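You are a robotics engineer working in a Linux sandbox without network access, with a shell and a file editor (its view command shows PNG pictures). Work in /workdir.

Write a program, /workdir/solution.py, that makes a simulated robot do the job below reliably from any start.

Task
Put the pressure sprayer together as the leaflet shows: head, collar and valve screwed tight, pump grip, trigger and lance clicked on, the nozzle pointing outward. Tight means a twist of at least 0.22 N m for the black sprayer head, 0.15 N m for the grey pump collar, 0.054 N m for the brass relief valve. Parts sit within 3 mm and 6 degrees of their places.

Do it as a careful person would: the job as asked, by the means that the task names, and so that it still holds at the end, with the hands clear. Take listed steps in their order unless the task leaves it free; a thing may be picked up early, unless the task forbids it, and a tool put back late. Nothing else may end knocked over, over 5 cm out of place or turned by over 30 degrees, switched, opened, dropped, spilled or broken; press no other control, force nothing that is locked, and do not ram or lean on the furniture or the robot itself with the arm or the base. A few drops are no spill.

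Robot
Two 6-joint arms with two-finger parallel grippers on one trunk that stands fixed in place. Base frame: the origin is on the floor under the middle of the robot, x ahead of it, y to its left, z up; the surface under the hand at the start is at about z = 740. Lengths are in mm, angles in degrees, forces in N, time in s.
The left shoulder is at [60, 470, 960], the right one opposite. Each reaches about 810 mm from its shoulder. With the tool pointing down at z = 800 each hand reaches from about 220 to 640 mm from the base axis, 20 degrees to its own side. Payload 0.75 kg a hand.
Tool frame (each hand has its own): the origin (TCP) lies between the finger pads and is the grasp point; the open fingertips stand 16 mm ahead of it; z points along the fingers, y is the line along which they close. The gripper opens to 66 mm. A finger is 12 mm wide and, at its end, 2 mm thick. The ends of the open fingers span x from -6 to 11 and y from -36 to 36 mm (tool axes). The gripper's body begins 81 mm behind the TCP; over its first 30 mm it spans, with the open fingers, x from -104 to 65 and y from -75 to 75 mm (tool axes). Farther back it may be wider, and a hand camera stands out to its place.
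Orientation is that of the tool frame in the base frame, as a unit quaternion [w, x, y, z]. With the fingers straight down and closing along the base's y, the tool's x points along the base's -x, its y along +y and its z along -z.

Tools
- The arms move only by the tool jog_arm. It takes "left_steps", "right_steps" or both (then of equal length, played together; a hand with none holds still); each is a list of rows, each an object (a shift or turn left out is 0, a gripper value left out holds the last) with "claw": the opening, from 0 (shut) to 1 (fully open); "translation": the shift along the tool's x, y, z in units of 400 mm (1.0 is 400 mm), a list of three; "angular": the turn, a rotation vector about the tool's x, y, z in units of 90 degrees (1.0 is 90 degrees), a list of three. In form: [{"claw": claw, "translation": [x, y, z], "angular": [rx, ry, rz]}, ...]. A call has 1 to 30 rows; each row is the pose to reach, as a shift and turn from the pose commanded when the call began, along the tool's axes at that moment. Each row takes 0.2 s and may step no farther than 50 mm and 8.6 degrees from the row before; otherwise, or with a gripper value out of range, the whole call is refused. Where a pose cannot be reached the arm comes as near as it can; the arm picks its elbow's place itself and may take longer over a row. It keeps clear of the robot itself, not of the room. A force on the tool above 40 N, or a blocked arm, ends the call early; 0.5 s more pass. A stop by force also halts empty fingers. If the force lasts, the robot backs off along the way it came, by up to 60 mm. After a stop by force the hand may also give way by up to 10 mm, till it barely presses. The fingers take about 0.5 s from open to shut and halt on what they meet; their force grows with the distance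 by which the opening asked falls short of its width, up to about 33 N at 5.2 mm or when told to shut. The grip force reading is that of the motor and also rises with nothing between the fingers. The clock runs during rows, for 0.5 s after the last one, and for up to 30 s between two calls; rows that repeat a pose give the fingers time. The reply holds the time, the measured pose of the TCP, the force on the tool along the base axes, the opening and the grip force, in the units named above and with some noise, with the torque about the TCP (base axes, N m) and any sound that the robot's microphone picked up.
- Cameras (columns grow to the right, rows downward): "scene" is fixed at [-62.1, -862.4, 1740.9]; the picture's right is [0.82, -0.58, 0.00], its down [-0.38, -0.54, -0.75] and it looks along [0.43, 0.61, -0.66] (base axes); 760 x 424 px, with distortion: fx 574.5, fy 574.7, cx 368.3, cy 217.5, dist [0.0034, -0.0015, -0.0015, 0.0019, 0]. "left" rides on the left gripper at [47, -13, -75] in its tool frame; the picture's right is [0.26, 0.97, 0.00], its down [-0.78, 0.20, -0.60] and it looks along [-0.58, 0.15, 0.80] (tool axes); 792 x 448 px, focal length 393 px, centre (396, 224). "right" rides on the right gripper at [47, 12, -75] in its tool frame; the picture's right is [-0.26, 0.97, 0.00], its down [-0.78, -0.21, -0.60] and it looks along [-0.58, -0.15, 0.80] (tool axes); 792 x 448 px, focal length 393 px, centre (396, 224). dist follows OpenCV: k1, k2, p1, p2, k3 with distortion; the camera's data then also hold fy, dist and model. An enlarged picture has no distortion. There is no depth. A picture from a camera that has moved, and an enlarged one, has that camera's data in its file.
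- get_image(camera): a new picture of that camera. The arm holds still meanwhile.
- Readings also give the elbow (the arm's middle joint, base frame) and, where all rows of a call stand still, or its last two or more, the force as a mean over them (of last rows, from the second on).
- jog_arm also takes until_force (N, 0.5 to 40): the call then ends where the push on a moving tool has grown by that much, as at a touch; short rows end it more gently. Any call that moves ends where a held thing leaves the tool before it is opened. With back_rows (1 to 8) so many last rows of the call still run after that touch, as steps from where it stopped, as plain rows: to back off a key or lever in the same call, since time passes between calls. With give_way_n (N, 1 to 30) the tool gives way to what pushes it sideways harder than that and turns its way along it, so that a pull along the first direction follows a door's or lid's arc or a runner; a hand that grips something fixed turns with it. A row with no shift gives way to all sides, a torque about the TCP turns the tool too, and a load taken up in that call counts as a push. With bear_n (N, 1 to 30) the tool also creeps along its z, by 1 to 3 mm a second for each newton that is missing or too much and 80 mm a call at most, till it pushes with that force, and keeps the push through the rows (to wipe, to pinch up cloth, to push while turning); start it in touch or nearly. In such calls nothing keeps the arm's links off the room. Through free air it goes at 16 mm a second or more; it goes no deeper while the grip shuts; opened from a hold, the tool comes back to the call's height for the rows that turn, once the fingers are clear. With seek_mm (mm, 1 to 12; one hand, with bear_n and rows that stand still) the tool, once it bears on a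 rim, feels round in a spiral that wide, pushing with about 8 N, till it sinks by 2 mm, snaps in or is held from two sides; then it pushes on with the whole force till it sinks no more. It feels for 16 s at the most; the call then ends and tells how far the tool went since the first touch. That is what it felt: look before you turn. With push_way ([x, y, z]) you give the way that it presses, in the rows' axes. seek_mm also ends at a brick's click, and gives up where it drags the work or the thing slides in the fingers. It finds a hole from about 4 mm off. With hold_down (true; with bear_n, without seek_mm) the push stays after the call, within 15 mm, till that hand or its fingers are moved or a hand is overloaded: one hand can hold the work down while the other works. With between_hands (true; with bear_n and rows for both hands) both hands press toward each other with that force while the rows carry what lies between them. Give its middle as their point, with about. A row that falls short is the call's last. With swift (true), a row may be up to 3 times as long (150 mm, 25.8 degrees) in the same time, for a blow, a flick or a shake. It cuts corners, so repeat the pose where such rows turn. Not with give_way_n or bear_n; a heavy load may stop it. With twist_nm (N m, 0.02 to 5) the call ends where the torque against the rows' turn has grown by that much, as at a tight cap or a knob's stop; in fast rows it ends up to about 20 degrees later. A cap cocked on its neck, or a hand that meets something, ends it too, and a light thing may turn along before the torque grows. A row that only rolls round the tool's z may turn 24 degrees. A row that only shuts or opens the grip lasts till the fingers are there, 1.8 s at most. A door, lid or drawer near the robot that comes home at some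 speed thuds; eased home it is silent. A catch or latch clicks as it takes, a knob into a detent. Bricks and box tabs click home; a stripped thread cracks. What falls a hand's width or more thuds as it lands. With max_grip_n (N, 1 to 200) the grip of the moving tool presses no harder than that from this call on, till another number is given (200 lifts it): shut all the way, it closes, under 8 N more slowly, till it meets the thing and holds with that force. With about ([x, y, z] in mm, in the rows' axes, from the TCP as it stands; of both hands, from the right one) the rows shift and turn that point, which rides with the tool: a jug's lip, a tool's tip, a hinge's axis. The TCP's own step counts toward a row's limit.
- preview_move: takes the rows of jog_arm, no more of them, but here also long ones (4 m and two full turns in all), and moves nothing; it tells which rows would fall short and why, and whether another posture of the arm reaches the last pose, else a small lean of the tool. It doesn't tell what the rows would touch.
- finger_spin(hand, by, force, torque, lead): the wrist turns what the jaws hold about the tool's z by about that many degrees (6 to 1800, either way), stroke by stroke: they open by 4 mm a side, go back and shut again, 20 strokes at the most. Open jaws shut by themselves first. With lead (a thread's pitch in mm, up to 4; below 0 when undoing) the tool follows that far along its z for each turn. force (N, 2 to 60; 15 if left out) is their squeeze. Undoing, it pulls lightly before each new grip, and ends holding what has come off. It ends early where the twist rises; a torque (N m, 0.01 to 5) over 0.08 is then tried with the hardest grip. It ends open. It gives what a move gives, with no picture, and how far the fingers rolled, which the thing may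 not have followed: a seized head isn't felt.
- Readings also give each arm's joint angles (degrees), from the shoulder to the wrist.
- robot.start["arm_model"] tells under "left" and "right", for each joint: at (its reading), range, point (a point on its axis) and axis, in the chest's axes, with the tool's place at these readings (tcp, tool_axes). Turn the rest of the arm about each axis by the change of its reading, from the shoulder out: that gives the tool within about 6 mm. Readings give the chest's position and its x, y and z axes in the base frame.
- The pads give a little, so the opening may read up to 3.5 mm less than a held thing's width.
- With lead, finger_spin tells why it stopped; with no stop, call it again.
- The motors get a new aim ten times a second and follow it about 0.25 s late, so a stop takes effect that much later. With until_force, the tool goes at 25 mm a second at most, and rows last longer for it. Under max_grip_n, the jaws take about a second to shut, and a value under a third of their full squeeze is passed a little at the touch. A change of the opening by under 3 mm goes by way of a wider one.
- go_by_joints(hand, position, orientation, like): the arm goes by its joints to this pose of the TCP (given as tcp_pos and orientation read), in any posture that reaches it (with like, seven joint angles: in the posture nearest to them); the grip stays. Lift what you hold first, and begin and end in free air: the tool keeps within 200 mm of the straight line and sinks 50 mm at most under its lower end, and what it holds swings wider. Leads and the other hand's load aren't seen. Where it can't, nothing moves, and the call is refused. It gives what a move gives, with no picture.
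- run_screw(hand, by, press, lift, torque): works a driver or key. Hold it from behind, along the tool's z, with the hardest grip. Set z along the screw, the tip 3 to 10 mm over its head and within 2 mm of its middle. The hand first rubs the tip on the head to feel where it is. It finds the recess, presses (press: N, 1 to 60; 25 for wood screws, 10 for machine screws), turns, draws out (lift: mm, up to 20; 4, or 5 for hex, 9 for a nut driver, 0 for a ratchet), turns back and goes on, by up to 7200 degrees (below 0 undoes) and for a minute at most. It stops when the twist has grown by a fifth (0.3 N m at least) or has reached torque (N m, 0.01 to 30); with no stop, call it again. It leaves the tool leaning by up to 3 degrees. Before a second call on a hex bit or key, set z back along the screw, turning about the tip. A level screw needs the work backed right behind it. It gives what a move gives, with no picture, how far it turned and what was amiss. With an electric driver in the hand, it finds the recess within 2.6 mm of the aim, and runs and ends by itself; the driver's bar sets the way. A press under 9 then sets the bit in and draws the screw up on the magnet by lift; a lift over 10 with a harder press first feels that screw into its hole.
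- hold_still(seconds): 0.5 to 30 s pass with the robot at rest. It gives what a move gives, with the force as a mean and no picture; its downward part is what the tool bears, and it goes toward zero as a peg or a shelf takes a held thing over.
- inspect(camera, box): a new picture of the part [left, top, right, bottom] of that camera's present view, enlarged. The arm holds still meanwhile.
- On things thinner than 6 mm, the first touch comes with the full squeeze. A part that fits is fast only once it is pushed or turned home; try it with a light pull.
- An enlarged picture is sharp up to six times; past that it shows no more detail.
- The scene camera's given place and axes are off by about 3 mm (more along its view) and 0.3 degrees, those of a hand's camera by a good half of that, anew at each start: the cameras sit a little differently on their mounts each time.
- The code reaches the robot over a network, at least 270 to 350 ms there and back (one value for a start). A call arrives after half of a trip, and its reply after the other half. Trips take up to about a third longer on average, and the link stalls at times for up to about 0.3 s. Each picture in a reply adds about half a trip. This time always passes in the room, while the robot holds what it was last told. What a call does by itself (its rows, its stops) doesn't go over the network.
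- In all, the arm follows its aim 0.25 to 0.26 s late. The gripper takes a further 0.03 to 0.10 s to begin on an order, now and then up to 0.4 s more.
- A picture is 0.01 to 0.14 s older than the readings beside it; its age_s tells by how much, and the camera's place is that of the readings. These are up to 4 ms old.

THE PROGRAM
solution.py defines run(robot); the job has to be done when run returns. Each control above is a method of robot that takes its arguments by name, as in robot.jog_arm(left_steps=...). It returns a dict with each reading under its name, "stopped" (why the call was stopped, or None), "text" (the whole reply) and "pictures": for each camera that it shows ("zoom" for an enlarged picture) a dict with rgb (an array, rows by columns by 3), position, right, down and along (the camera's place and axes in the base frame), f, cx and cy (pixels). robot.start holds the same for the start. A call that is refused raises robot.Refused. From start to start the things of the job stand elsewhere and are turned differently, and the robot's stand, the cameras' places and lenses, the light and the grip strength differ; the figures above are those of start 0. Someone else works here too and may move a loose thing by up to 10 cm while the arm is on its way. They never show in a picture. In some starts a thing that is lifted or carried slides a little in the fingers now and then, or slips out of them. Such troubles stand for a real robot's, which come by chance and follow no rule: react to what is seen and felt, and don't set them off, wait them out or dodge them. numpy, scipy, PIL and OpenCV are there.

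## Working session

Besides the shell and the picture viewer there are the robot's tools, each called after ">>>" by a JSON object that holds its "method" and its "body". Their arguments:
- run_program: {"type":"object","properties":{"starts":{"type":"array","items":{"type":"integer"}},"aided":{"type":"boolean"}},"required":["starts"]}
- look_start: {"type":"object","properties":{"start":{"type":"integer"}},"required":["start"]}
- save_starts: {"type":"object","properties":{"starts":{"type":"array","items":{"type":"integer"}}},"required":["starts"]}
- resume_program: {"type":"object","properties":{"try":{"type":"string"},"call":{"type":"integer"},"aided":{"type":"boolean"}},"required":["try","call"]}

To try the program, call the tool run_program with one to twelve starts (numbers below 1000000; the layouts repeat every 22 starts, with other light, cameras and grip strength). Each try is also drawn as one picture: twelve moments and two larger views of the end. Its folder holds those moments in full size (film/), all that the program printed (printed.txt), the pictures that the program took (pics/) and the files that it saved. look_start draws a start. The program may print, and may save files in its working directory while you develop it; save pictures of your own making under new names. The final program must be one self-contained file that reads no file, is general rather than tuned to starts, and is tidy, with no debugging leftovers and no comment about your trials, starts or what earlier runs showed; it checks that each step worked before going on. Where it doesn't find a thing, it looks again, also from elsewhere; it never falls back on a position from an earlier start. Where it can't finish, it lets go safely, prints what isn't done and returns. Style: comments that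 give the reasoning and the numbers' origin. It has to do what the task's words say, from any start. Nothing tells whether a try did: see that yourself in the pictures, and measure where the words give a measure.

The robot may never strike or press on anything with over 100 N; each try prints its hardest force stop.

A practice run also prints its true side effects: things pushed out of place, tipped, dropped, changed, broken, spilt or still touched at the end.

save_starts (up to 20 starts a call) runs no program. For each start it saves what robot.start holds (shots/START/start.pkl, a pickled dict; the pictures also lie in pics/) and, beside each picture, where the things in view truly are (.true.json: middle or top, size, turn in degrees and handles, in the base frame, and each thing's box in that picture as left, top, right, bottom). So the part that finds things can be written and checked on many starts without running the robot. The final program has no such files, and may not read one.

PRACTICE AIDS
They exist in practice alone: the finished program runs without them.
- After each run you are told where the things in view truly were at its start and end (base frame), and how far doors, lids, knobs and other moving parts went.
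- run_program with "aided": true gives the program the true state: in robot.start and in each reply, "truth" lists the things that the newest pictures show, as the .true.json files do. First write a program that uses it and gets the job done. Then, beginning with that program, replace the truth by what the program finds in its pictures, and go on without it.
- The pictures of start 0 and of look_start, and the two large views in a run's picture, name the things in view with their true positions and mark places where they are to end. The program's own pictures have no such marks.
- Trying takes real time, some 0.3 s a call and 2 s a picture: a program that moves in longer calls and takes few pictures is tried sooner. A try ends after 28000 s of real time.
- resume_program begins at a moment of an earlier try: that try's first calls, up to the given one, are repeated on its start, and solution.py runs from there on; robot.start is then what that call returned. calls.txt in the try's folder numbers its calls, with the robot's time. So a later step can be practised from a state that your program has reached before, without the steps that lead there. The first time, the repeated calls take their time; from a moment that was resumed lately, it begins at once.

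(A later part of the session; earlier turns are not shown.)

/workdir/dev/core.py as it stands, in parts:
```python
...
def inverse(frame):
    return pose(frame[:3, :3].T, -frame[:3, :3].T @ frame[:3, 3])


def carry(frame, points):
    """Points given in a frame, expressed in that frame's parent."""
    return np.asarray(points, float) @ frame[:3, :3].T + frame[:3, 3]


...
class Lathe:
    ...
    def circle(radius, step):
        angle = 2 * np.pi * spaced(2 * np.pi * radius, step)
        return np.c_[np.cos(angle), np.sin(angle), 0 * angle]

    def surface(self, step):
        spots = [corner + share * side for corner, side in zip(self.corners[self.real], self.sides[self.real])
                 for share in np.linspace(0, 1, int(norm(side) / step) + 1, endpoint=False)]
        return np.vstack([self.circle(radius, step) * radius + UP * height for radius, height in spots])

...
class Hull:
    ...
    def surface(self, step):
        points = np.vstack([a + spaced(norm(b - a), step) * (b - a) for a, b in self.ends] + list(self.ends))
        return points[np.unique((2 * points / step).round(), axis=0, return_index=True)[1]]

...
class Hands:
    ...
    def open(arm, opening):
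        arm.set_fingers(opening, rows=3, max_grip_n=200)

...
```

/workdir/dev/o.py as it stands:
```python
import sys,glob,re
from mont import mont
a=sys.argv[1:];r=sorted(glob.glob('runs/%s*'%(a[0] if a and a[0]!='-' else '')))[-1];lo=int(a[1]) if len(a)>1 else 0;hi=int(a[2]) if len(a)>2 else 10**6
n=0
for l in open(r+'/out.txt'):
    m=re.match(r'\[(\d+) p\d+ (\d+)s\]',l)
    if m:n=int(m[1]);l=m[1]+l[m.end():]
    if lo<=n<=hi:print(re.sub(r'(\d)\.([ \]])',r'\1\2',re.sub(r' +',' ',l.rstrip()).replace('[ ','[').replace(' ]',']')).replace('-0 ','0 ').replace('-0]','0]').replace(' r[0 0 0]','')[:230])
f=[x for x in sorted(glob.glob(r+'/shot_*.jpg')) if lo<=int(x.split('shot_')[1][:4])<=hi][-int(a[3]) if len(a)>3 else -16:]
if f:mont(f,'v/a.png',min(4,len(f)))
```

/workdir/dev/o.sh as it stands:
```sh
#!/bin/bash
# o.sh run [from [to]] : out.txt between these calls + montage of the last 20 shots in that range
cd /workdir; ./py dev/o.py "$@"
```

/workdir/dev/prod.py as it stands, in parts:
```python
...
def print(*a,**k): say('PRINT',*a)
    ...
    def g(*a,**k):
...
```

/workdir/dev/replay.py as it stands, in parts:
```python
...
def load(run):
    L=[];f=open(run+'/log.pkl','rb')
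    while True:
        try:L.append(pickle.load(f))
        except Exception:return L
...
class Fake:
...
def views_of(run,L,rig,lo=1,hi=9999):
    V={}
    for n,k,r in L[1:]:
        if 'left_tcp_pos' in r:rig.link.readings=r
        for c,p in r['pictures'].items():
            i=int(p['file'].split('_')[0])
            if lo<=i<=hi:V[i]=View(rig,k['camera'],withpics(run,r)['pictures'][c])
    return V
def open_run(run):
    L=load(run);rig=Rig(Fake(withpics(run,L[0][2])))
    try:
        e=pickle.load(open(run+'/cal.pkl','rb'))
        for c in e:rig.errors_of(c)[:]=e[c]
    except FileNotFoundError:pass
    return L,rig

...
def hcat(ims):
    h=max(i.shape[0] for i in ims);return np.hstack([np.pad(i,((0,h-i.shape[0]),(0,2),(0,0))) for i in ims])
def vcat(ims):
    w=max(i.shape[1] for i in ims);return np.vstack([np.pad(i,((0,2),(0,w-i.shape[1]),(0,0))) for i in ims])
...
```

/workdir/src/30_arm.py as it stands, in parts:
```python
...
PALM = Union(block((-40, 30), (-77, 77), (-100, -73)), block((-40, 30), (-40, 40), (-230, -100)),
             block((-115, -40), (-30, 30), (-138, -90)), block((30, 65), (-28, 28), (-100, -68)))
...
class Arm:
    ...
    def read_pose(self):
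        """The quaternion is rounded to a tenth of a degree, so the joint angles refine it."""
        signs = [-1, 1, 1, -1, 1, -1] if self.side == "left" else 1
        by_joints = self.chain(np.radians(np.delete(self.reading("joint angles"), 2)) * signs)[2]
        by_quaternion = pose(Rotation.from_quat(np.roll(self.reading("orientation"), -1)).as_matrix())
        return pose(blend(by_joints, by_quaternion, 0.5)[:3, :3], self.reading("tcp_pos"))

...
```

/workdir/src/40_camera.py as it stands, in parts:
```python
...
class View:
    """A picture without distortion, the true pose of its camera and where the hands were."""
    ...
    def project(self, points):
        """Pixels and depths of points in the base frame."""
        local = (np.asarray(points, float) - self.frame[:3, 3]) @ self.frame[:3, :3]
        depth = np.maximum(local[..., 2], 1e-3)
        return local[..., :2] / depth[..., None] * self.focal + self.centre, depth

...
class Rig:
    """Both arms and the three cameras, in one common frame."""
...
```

View /workdir/runs/037_start44/film.png

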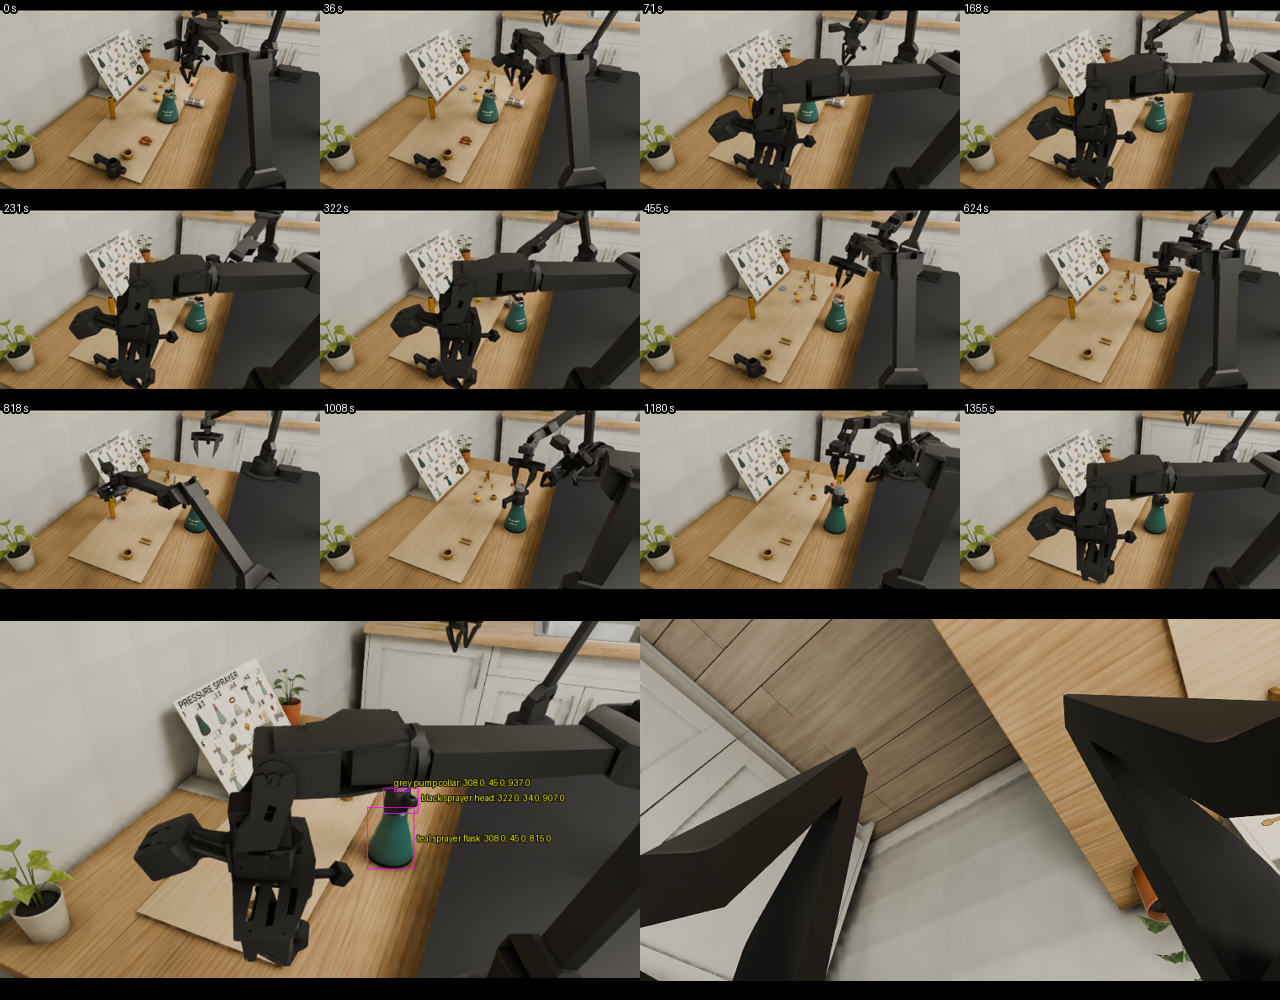

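```bash
cd /workdir && cat > dev/t_plat.py <<'E'
from replay import *
run='runs/037_start44'
L,rig=open_run(run);V=views_of(run,L,rig,1,2)
v=V[1];im=cv2.resize(np.ascontiguousarray(v.rgb[:,:,::-1]),None,fx=2,fy=2);im=(255*(im/255)**.6).astype(np.uint8)
for z,c in ((740,(0,255,0)),(830,(0,0,255))):
  for x in (100,150,200):
    P=np.array([[x,y,z] for y in range(-600,601,50)],float);u=v.project(P)[0]*2+.5
    for p in u:cv2.circle(im,(int(p[0]),int(p[1])),2,c,-1)
cv2.imwrite('v/m.png',im)
E
./py dev/t_plat.py
```

```text
(no output)
```

View /workdir/v/m.png

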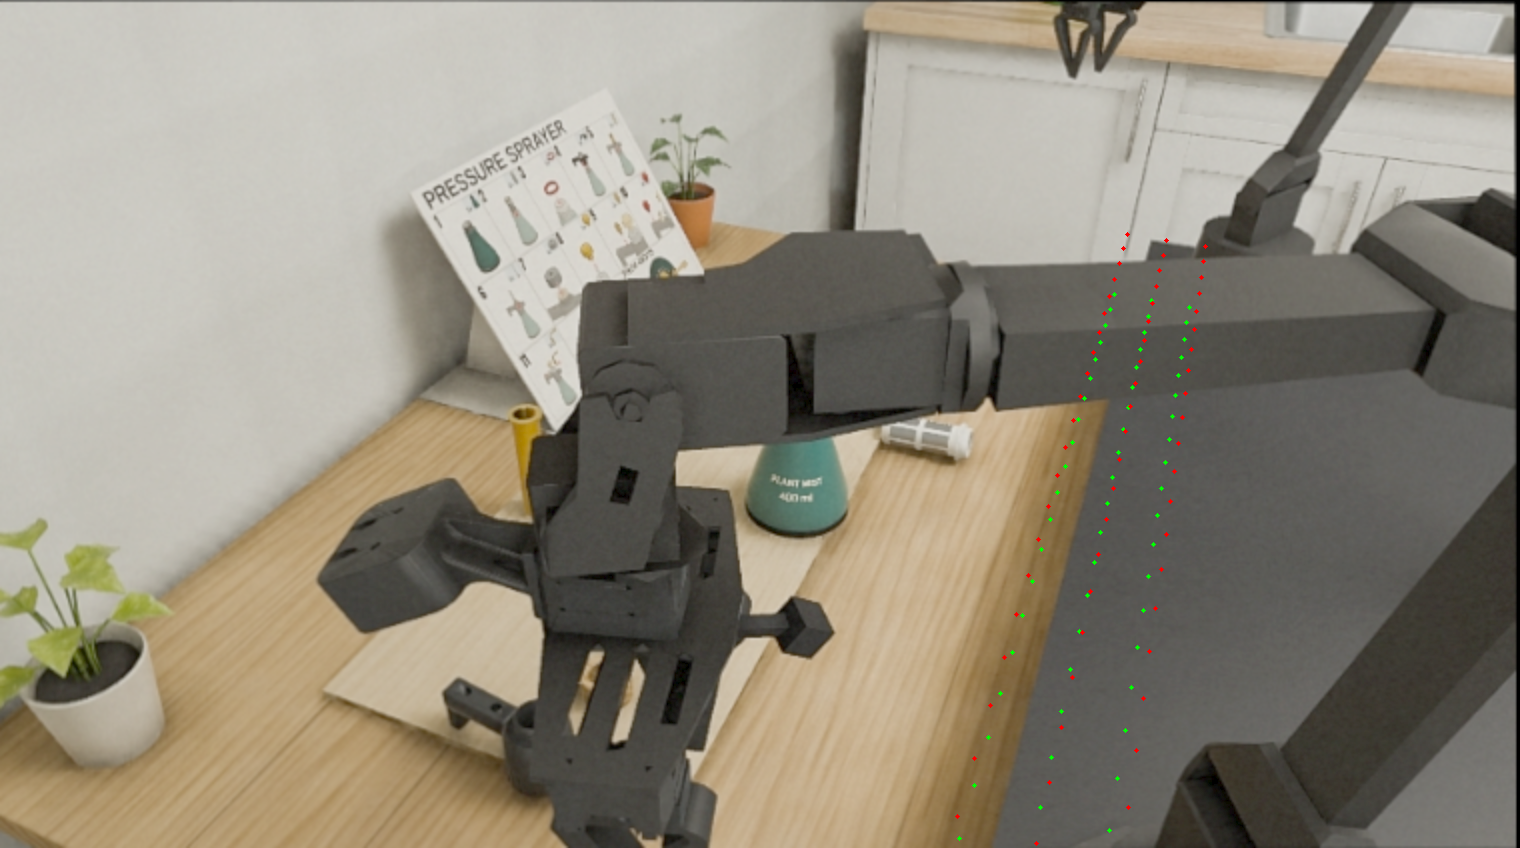

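```bash
cd /workdir && cat > dev/t_plat.py <<'E'
from replay import *
for run,calls in (('runs/037_start44',(81,83,123,201,204)),('runs/037_start61',(583,607))):
    L,rig=open_run(run);a=rig.arms['right']
    for c in calls:
        rig.link.readings=L[c][2];P=carry(a.read_pose(),np.vstack([PALM.surface(8)]));Q=P[P[:,0]<180];i=Q[:,2].argmin()
        print(c,len(L[c][1]['right_steps']),Q[i],carry(inverse(a.read_pose()),Q[i]),'minx below 830:',P[P[:,2]<830][:,0].min(initial=999).round())
ims=[]
for n in (0,1,2,3,4,5):
    S=pickle.load(open('shots/%d/start.pkl'%n,'rb'));p=S['pictures']['scene'];rig=Rig(Fake(S));v=View(rig,'scene',p);print(n,p['position'])
    im=np.ascontiguousarray(v.rgb[:,:,::-1]);im=(255*(im/255)**.6).astype(np.uint8)
    for z,c in ((740,(0,255,0)),(830,(0,0,255))):
        P=np.array([[172,y,z] for y in range(-650,651,50)],float);u=v.project(P)[0]
        for q in u:cv2.circle(im,(int(q[0]),int(q[1])),1,c,-1)
    ims.append(im)
cv2.imwrite('v/m.png',vcat([hcat(ims[0:2]),hcat(ims[2:4])]))
E
./py dev/t_plat.py
```

```text
81 4 [177.2  -94.44 832.02] [ 65.  28. -80.] minx below 830: 184.0
83 8 [ 179.12 -102.12  785.89] [ 65.  28. -88.] minx below 830: 169.0
123 8 [ 177.77 -105.94  783.41] [ 65.  28. -88.] minx below 830: 168.0
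201 4 [170.52  48.28 799.55] [-115.     26.25 -138.  ] minx below 830: 167.0
204 6 [168.43  47.54 803.95] [-115.     26.25 -138.  ] minx below 830: 166.0
583 30 [ 173.66 -149.81  815.81] [ 30.   77.  -95.5] minx below 830: 170.0
607 17 [122.88  93.86 825.76] [ 30.  77. -73.] minx below 830: 119.0
0 [ -62.1 -862.4 1740.9]
1 [ 181.3  782.4 1420.5]
2 [ 328.2 -727.3 1583.2]
3 [ 222.9 -617.8 1651. ]
4 [ 202.3 -464.9 1686. ]
5 [ 306.7 -123.3 1954.4]
```

View /workdir/v/m.png

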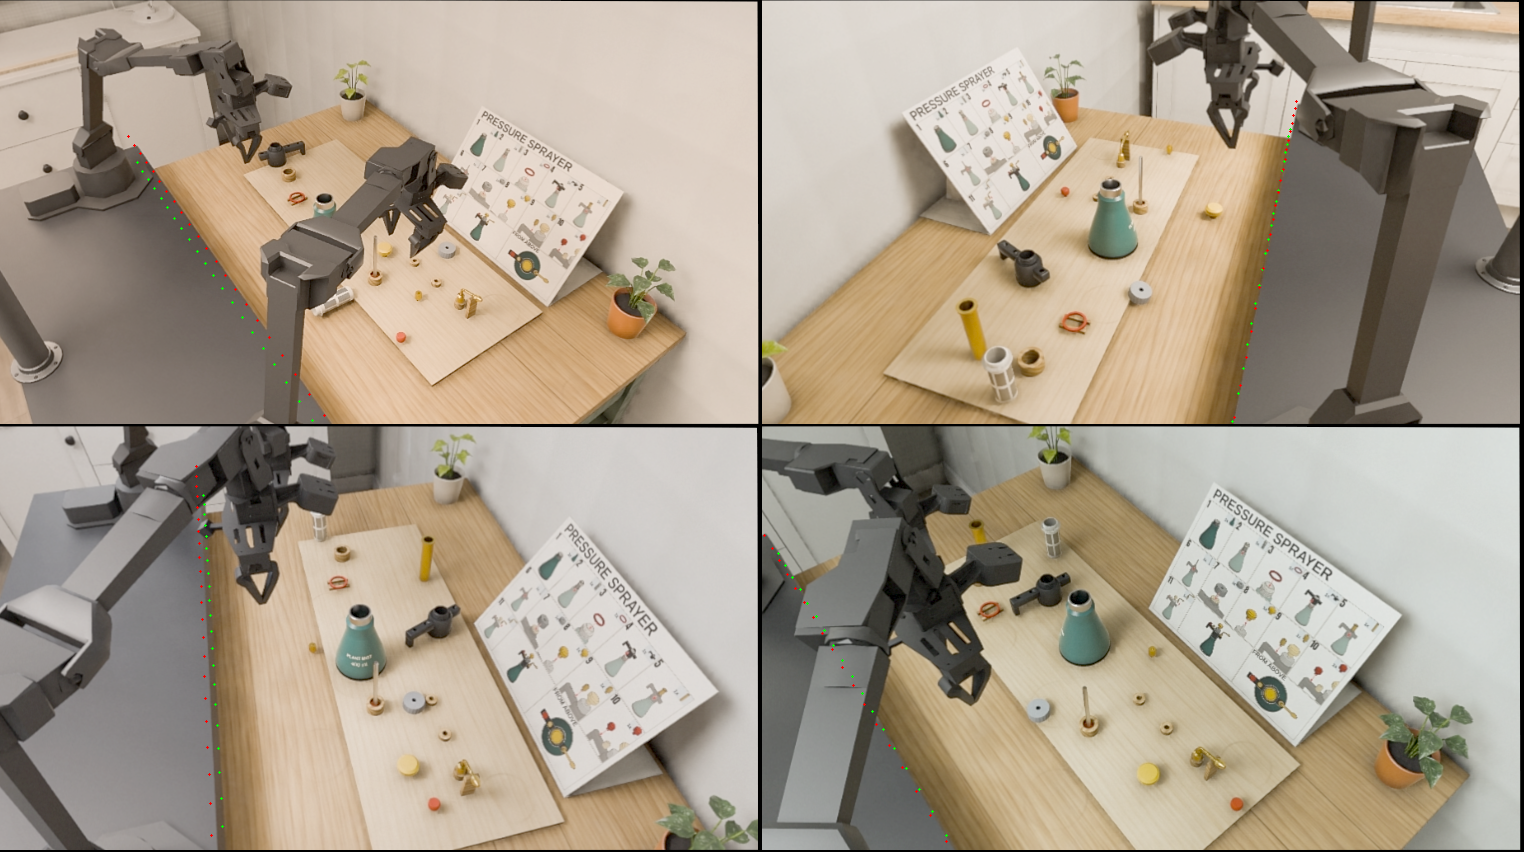

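```bash
cd /workdir; dev/o.sh 037_start44 717 2000 12 | head -90
```

```text
717 .search(grip) -> True grip q0.66 d[-0.4 -0.6 -0.1] r[-0.2 1.1 0] lr
717 .fit() -> [grip,head] grip q0.66 d[-0.2 0.2 0.1] r[0.1 0.1 0] head q0.74 d[-0.6 -0.1 -0.3] r[0 0 1] lr
717 look_at(grip [L,R]) -> True off[0.5 0.8 0.3] tilt1.1 yaw-106 true [308.0, 45.0, 970.0] y160 t0
717 DONE grip 65s 42 calls cpu4
717 CHECKPOINT valve call 717
717 plans plan(r c0.7 h16 pitch70 roll0 yaw-90) plan(r c0.7 h16 pitch70 roll0 yaw-30) cpu1
717 grasp(valve)
719 .fit() -> [valve] valve q0.75 d[0.5 0 0.1] r[-0.1 0.2 0] r
721 .fit() -> [valve] valve q0.75 d[0.2 -0.1 0.3] r[-0.2 0.1 0] r
726 grasp -> plan(r c0.7 h16 pitch70 roll0 yaw-90) w14.0 q[25 39 91 15 37 -47]
727 hold_over(R)
728 .fit() -> [valve] valve q0.73 d[0 -0.1 0.5] r[0.9 0.1 0] r
730 .watch(L 220 20 [valve]) -> az22 el11 d217
732 ..fit() -> [head] head q0.70 d[0.9 0.7 -0.1] r[0 0 0.4] lr
732 .locate([L,R]) -> [309.7 46.8 739.3] y146 true [308.0, 45.0, 815.0] y85 t0 true [323.0, 35.0, 907.0] y145 t0
734 .fit() -> [valve] valve q0.74 d[-0.1 0 0.1] r[0.4 -0.2 0] rl
734 enter(R 182 head)
737 ..fit() -> [valve,head] valve q0.72 d[0 0.1 0] r[0.3 -0.1 0] head q0.74 d[-0.5 -0.6 0.1] r[0 0 -0.1] rl
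737 .measure(R 182 head) -> rel[3 -0.8 6.7] tilt0.3
738 .settle(R tries=25) -> miss[-0.3 -0.2 -1] 0.7deg
743 ..fit() -> [valve,head] valve q0.66 d[-0.2 -0.2 0.2] r[0.6 -1.1 0] head q0.76 d[0.2 1 0.4] r[0 0 -1.8] rl
743 .measure(R 182 head) -> rel[0 0.2 -5.3] tilt0.5
743 lower(R 4) -> off[0.1 -0.1 3.5] tilt0.5 yaw-88
743 release(R)
748 .search(valve) -> True valve q0.70 d[-0.2 0.6 0] r[-0.7 -0.5 0] lr
748 .fit() -> [valve,head] valve q0.68 d[-0.4 0.2 0] r[0.1 -0.1 0] head q0.73 d[0.6 0.6 -0.2] r[0 0 0.2] lr
748 look_at(valve [L,R]) -> True off[0.2 -0.1 3.7] tilt0.3 yaw-88 true [340.0, 21.0, 929.0] y131 t0
748 !! travel(L) NoWay a pose is out of the left arm's reach
748 PRINT valve: a pose is out of the left arm's reach
748 recover(valve regrasp=False)
755 .is_on_sprayer(valve)
756 ..watch(L 260 ignore=[valve]) -> az22 el22 d257
757 ..watch(R 260 ignore=[valve]) -> az127 el24 d260
759 ...fit() -> [head] head q0.68 d[0.2 -0.1 -0.1] lr
759 ..locate([L,R]) -> [309.1 46.8 739.5] y144 true [308.0, 45.0, 815.0] y83 t0 true [322.0, 34.0, 907.0] y143 t0
761 ...search(valve) -> True valve q0.65 d[0.2 0.3 2.2] r[-0.4 -0.3 0] lr
761 ...fit() -> [valve,head] valve q0.65 d[-0.3 0.2 0.1] r[0.1 0.1 0] head q0.72 d[0.1 0.3 0.1] r[0 0 0.1] lr
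761 ..look_at(valve [L,R]) -> True off[0.2 -0.2 3.6] tilt0.4 yaw-88 true [340.0, 21.0, 929.0] y131 t0
761 .is_on_sprayer -> True
761 !! travel(L) NoWay a pose is out of the left arm's reach
761 PRINT valve: a pose is out of the left arm's reach
761 recover(valve regrasp=True)
768 .is_on_sprayer(valve)
769 ..watch(L 260 ignore=[valve]) -> az23 el30 d253
770 ..watch(R 260 ignore=[valve]) -> az128 el23 d260
772 ...fit() -> [head] head q0.67 d[-0.3 -0.6 -0.2] r[0 0 -0.2] lr
772 ..locate([L,R]) -> [309.5 46.9 739.4] y144 true [308.0, 45.0, 815.0] y83 t0 true [322.0, 34.0, 907.0] y143 t0
774 ...search(valve) -> True valve q0.71 d[-0.1 0.4 -0.7] r[-0.5 -0.1 0] lr
774 ...fit() -> [valve,head] valve q0.71 d[0 0 0] r[0.1 0 0] head q0.72 d[0 0.3 0.2] r[0 0 0.2] lr
774 ..look_at(valve [L,R]) -> True off[0.2 -0.1 3.6] tilt0.4 yaw-88 true [340.0, 21.0, 929.0] y131 t0
774 .is_on_sprayer -> True
774 !! travel(L) NoWay a pose is out of the left arm's reach
774 PRINT valve: a pose is out of the left arm's reach
774 recover(valve regrasp=False)
781 .is_on_sprayer(valve)
782 ..watch(L 260 ignore=[valve]) -> az23 el31 d256
783 ..watch(R 260 ignore=[valve]) -> az128 el23 d261
785 ...fit() -> [head] head q0.68 d[-0.2 -0.4 -0.1] r[0 0 -0.2] lr
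785 ..locate([L,R]) -> [309.7 46.9 739.5] y144 true [308.0, 45.0, 815.0] y83 t0 true [322.0, 34.0, 907.0] y143 t0
787 ...search(valve) -> True valve q0.71 d[-0.1 0.3 -0.7] r[-0.6 -0.1 0] lr
787 ...fit() -> [valve,head] valve q0.71 d[-0.1 0.1 0] r[0.2 0.1 0] head q0.72 d[0 0.3 0.2] r[0 0 0.2] lr
787 ..look_at(valve [L,R]) -> True off[0.2 -0.1 3.6] tilt0.4 yaw-88 true [340.0, 21.0, 929.0] y131 t0
787 .is_on_sprayer -> True
787 !! travel(L) NoWay a pose is out of the left arm's reach
787 PRINT valve: a pose is out of the left arm's reach
787 recover(valve regrasp=True)
794 .is_on_sprayer(valve)
795 ..watch(L 260 ignore=[valve]) -> az23 el31 d256
796 ..watch(R 260 ignore=[valve]) -> az128 el23 d259
798 ...fit() -> [head] head q0.66 d[0 -0.2 -0.2] r[0 0 -0.2] lr
798 ..locate([L,R]) -> [309.6 46.9 739.5] y144 true [308.0, 45.0, 815.0] y83 t0 true [322.0, 34.0, 907.0] y143 t0
800 ...search(valve) -> True valve q0.71 d[-0.1 0.3 -0.8] r[-0.5 -0.1 0] lr
800 ...fit() -> [valve,head] valve q0.71 d[-0.1 0 0] r[0.1 0.1 0] head q0.72 d[0.1 0.4 0.2] r[0 0 0.2] lr
800 ..look_at(valve [L,R]) -> True off[0.2 -0.1 3.6] tilt0.5 yaw-88 true [340.0, 21.0, 929.0] y131 t0
800 .is_on_sprayer -> True
800 !! travel(L) NoWay a pose is out of the left arm's reach
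800 PRINT valve: a pose is out of the left arm's reach
800 recover(valve regrasp=False)
807 .is_on_sprayer(valve)
808 ..watch(L 260 ignore=[valve]) -> az23 el31 d256
809 ..watch(R 260 ignore=[valve]) -> az128 el23 d260
811 ...fit() -> [head] head q0.68 d[-0.1 -0.5 0] r[0 0 -0.2] lr
811 ..locate([L,R]) -> [309.7 46.9 739.7] y144 true [308.0, 45.0, 815.0] y83 t0 true [322.0, 34.0, 907.0] y143 t0
813 ...search(valve) -> True valve q0.72 d[0 0.3 2.2] r[-0.4 0 0] lr
813 ...fit() -> [valve,head] valve q0.71 d[-0.1 0.1 0] r[0.1 0 0] head q0.73 d[0 0.4 0.2] r[0 0 0.2] lr
813 ..look_at(valve [L,R]) -> True off[0.3 -0.1 3.5] tilt0.3 yaw-88 true [340.0, 21.0, 929.0] y131 t0
813 .is_on_sprayer -> True
813 !! travel(L) NoWay a pose is out of the left arm's reach
813 PRINT valve: a pose is out of the left arm's reach
813 PRINT Stopped, because the valve would not go on in 6 attempts. Not done: valve, trigger, lance.
```

View /workdir/v/a.png

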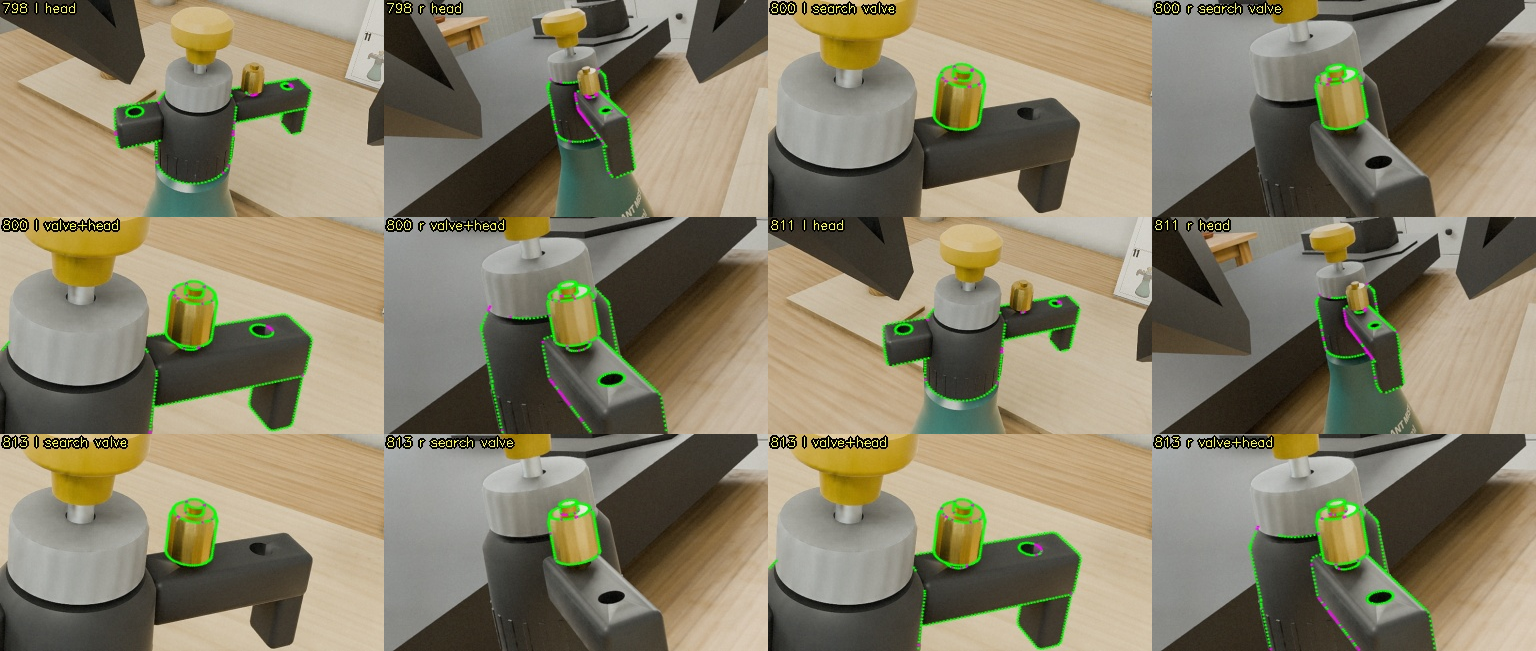

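```bash
cd /workdir && cat > dev/g.sh <<'E'
#!/bin/bash
# g.sh RUN FROM TO : compact screwing log
cd /workdir; ./py dev/o.py $1 $2 $3 ${4:-8} | grep -E 'gap|strokes|tighten|PRINT|locate|  ?<|!!|DONE' | sed -E 's/\.*locate\([^)]*\) -> \[([0-9.]+) (-?[0-9.]+) [0-9.]+\] (y-?[0-9]+) .*/L(\1 \2 \3)/; s/gap\(\) -> (-?[0-9.]+) true \[[^]]*, ([0-9]+)\.0\] (y-?[0-9]+) (t[0-9]+)/G\1(z\2 \3 \4)/; s/strokes\(([0-9]+)[.0-9]* ?([0-9]*)\) -> /S\1x\2 /; s/tighten\(\) -> /T/' | awk '{ if ($2 ~ /^[LG]/) {$1=""; printf "%s", $0} else printf "\n%s", $0 }'; echo
E
chmod +x dev/g.sh; grep CHECK runs/037_start52/out.txt | awk '{printf "%s:%s ",$5,$7}'; echo; grep CHECK runs/037_start61/out.txt | awk '{printf "%s:%s ",$5,$7}'; dev/g.sh 037_start52 640 1400 | head -70
```

```text
flask:54 strainer:74 seal:118 head:161 barrel:338 rod:380 collar:418 grip:589 valve:629 trigger:1355 lance:1394 
flask:54 strainer:74 seal:116 head:149 barrel:361 rod:399 collar:433 grip:544 valve:582  L(290.9 -40.4 y-173) L(290.7 -41.6 y-172) G3.77(z929 y77 t0)
692 S40x4 M0.03 L(291.7 -39.5 y-173) G2.62(z928 y-78 t0)
707 S40x4 M0.03 L(289.8 -38.3 y-175) G1.55(z928 y125 t0)
718 S40x4 M0.01 L(289.2 -37.7 y-176) G-1.20(z927 y-23 t0)
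746 T-0.00 L(288.7 -38.2 y-177) G-0.42(z927 y-60 t0)
770 T0.01 L(288.6 -37.8 y-177) G-0.84(z927 y-94 t0)
795 T-0.00 L(288.5 -37.6 y-177) G-0.60(z927 y-131 t0)
824 T0.00 L(288.5 -36.6 y-176) G-0.81(z927 y-173 t0)
849 T0.01 L(288.7 -36.2 y-177) G-1.58(z927 y150 t0)
876 T0.01 L(288.2 -36.5 y-177) G-1.43(z927 y117 t0)
905 T0.01 L(288.9 -36.1 y-177) G-1.96(z927 y82 t0)
930 T0.02 L(288.4 -35.8 y-177) G-1.88(z926 y41 t0)
960 T0.01 L(288.6 -35.6 y-177) G-2.30(z926 y1 t0)
985 T0.02 L(287.8 -35.4 y-177) G-1.92(z926 y-33 t0)
1011 T0.02 L(288.3 -34.6 y-176) G-2.30(z926 y-68 t0)
1039 T0.03 L(288.1 -33.7 y-177) G-2.59(z926 y-107 t0)
1067 T0.03 L(287.8 -34.2 y-177) G-2.73(z926 y-149 t0)
1091 T0.02 L(287.6 -33.9 y-177) G-2.52(z926 y176 t0)
1116 T0.03 L(287 -33.9 y-178) G-2.83(z926 y142 t0)
1145 T0.01 L(286.8 -33.7 y-178) G-2.23(z925 y103 t0)
1173 T0.08 L(286.9 -33.1 y-178)
1177 !! gap() Trouble the valve is no longer seen on its thread
1177 PRINT valve: the valve is no longer seen on its thread L(286.1 -33.8 y-178) L(285.7 -34.2 y-178) G-0.05(z925 y72 t0)
1221 T0.06 L(286.7 -32.5 y-178) G-0.88(z925 y72 t0)
1249 T0.11 L(287.1 -32 y-179) G-2.50(z925 y71 t0)
1276 T0.09 L(283 -28.4 y174) G-2.83(z925 y64 t0)
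1280 PRINT valve: the valve is tight but not on its seat L(282.2 -28.7 y173) L(281 -29.2 y174) G0.03(z925 y64 t0)
1323 T0.07 L(281.6 -29.2 y173) G0.07(z925 y63 t0)
1350 T0.11 L(282.3 -28.5 y172) G0.01(z925 y62 t0)
1355 DONE valve 889s 726 calls cpu27 L(282.8 -29.1 y172)
1389 < jog_arm heard: snap
1394 DONE trigger 54s 39 calls cpu5
```

```bash
cd /workdir && dev/o.sh 037_start52 708 723 8 | cut -c1-200
```

```text
709 ..fit() -> [head] head q0.63 d[0.9 -1 0.6] r[0 0 -1.8] rl
709 .locate([R,L]) -> [289.8 -38.3 741.7] y-175 true [289.0, -40.0, 815.0] y84 t0 true [307.0, -38.0, 907.0] y-176 t0
711 .fit() -> [valve,head] valve q0.60 d[-0.5 1.3 -1.1] head q0.70 d[-0.2 0.2 -0.1] r[0 0 0.1] rl
711 gap() -> 1.55 true [329.0, -37.0, 928.0] y125 t0
718 strokes(40.00 4) -> M0.01
720 ..fit() -> [head] head q0.63 d[0.7 -0.4 0.5] r[0 0 -1.5] rl
720 .locate([R,L]) -> [289.2 -37.7 742.1] y-176 true [288.0, -39.0, 815.0] y82 t0 true [306.0, -38.0, 907.0] y-177 t0
722 .fit() -> [valve,head] valve q0.64 d[-1.2 1 -2.5] r[-0.1 0 0] head q0.72 d[0.4 0 0.3] rl
722 gap() -> -1.20 true [328.0, -37.0, 927.0] y-23 t0
```

View /workdir/v/a.png

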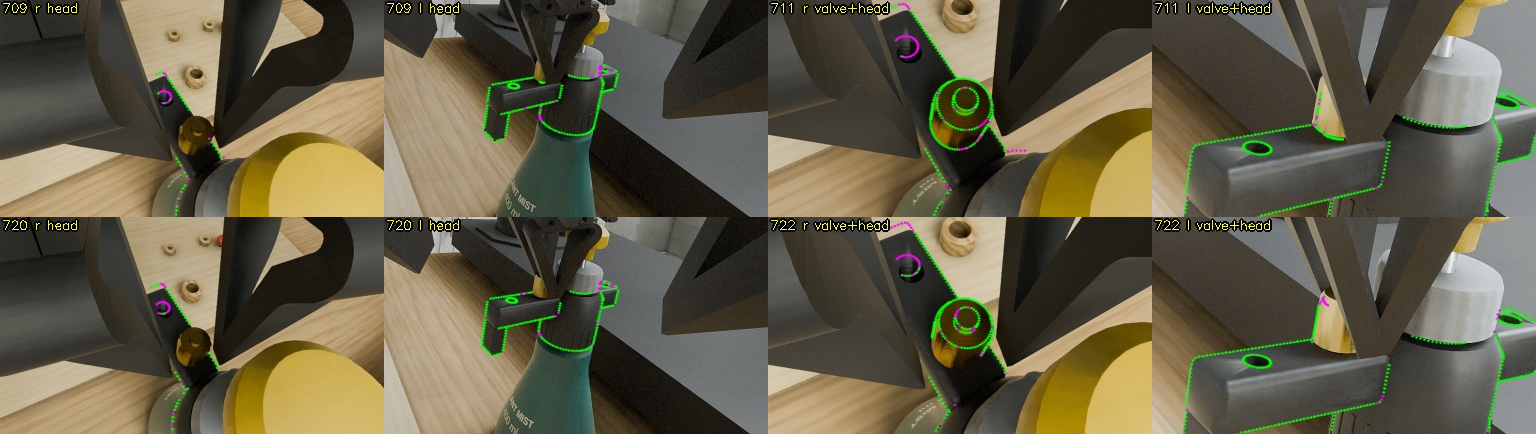

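```bash
cd /workdir && dev/g.sh 037_start61 170 362 | head -40;  dev/g.sh 037_start53 200 420 | head -40; dev/g.sh 037_start52 440 590
```

```text
 L(338.4 69.2 y0) G11.07(z917 y165 t0)
211 S227x1 M0.00 L(338.7 69.4 y0) G8.55(z914 y-62 t0)
225 S330x1 M0.06 L(339.3 70.3 y0) G5.64(z911 y-29 t0)
237 S212x1 M0.02 L(340 70.6 y0) G3.76(z908 y119 t0)
253 S330x1 M0.08 L(342 71.8 y0) G2.30(z907 y154 t0)
265 S215x1 M0.07 L(340.5 71 y0) G2.47(z907 y-61 t0)
278 S252x1 M-0.03 L(340.5 74.7 y0) G3.38(z907 y53 t0)
291 S294x1 M0.09 L(338.1 76.1 y0) G2.50(z907 y120 t0)
304 S255x1 M0.09 L(335.7 76.4 y0) G2.97(z907 y-131 t0)
306 PRINT head: the head doesn't go down its thread L(331.4 75.7 y0) L(334.5 78.1 y0) G1.63(z907 y-131 t0)
332 S177x1 M0.08 L(330.3 78.9 y0) G0.66(z907 y54 t0)
358 T0.52 L(328.5 82.1 y0) G0.75(z907 y17 t0)
361 DONE head 379s 212 calls cpu16

202 DONE seal 80s 44 calls cpu10 L(301.2 40.6 y0) L(300.9 44.1 y0) G11.19(z917 y-60 t0)
257 S330x1 M0.02 L(300 43 y0) G7.24(z913 y-30 t0) cpu4
270 S215x1 M0.01 L(300 43.5 y0) G3.84(z911 y115 t0)
282 S330x1 M-0.01 L(298 45.2 y0) G0.66(z907 y148 t0)
310 T0.11 L(297.7 45.2 y0) G0.11(z907 y110 t0)
337 T0.46 L(298.2 48 y0)
339 !! gap() Trouble the head is no longer seen on its thread
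339 PRINT head: the head is no longer seen on its thread L(299.1 46.4 y0) L(298.7 48.2 y0) G0.27(z907 y83 t0)
386 T0.49 L(298.6 50.1 y0) G0.70(z907 y47 t0)
389 DONE head 285s 187 calls cpu17 L(299 48.7 y47)
 L(300.5 -35.3 y-89) G7.59(z945 y166 t0)
489 S330x1 M0.09 L(301 -35.1 y-89) G4.87(z942 y-164 t0)
496 S330x1 M0.11 L(301 -35.4 y-89) G2.08(z939 y-135 t0)
505 S279x1 M0.07 L(299 -35.5 y-120) G0.28(z937 y-55 t0) cpu3
529 T0.47
540 .!! locate([R,L]) Trouble the sprayer is not where it stood
540 PRINT collar: the sprayer is not where it stood L(296.1 -37.1 y-149) L(297.3 -36 y-150) G0.13(z937 y-87 t0) cpu3
586 T0.40 L(291.6 -41 y-173) G0.00(z937 y-112 t0) cpu3
589 DONE collar 275s 171 calls cpu28
```

```bash
cd /workdir && dev/o.sh 037_start61 266 281 4 | cut -c1-170; cp v/a.png v/a1.png; dev/o.sh 037_start53 338 339 4| cut -c1-170; cp v/a.png v/a2.png;  dev/o.sh 037_start52 530 532 4| cut -c1-170; ./py -c "
from replay import *
cv2.imwrite('v/a.png',vcat([cv2.imread(f) for f in ('v/a1.png','v/a2.png','v/a.png')]))"
```

```text
267 ..fit() -> [flask] flask q0.56 d[-1.8 -0.9 -0.5] lr
267 .locate([L,R]) -> [340.5 71 736.9] y0 true [339.0, 71.0, 815.0] y-140 t0
267 .fit() -> [head,flask] head q0.63 d[-1 -2.9 0.2] r[0.5 0 1] flask q0.57 d[-0.1 0 0] lr
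267 gap() -> 2.47 true [330.0, 87.0, 907.0] y-61 t0
278 strokes(252.54 1) -> M-0.03
280 ..fit() -> [flask] flask q0.45 d[0 3.6 -0.6] lr
280 .locate([L,R]) -> [340.5 74.7 736.3] y0 true [339.0, 75.0, 815.0] y-25 t0
280 .fit() -> [head,flask] head q0.64 d[-2 -0.3 1.1] r[0 -0.1 6.3] flask q0.48 d[0.2 0.1 0.2] lr
280 gap() -> 3.38 true [328.0, 61.0, 907.0] y53 t0
339 ..fit() -> [flask] flask q0.43 d[0.8 2.8 0.5] lr
339 .locate([L,R]) -> [298.2 48 739.7] y0 true [302.0, 46.0, 815.0] y-104 t0
339 .fit() -> head q0.39 d[-2 -0.7 -0.3] r[0.2 0.8 -2.9] flask q0.38 d[0.2 0.1 0.2] lr
339 !! gap() Trouble the head is no longer seen on its thread
339 PRINT head: the head is no longer seen on its thread
339 recover(head regrasp=False)
531 ..fit() -> head q0.25 d[1.5 -0.7 -0.8] r[0 0 0.2] rl
531 ..fit() -> flask q0.41 d[2.7 -2.7 -0.5] rl
531 ..seek(flask)
532 ...watch(R 300 55) -> az152 el57 d299
```

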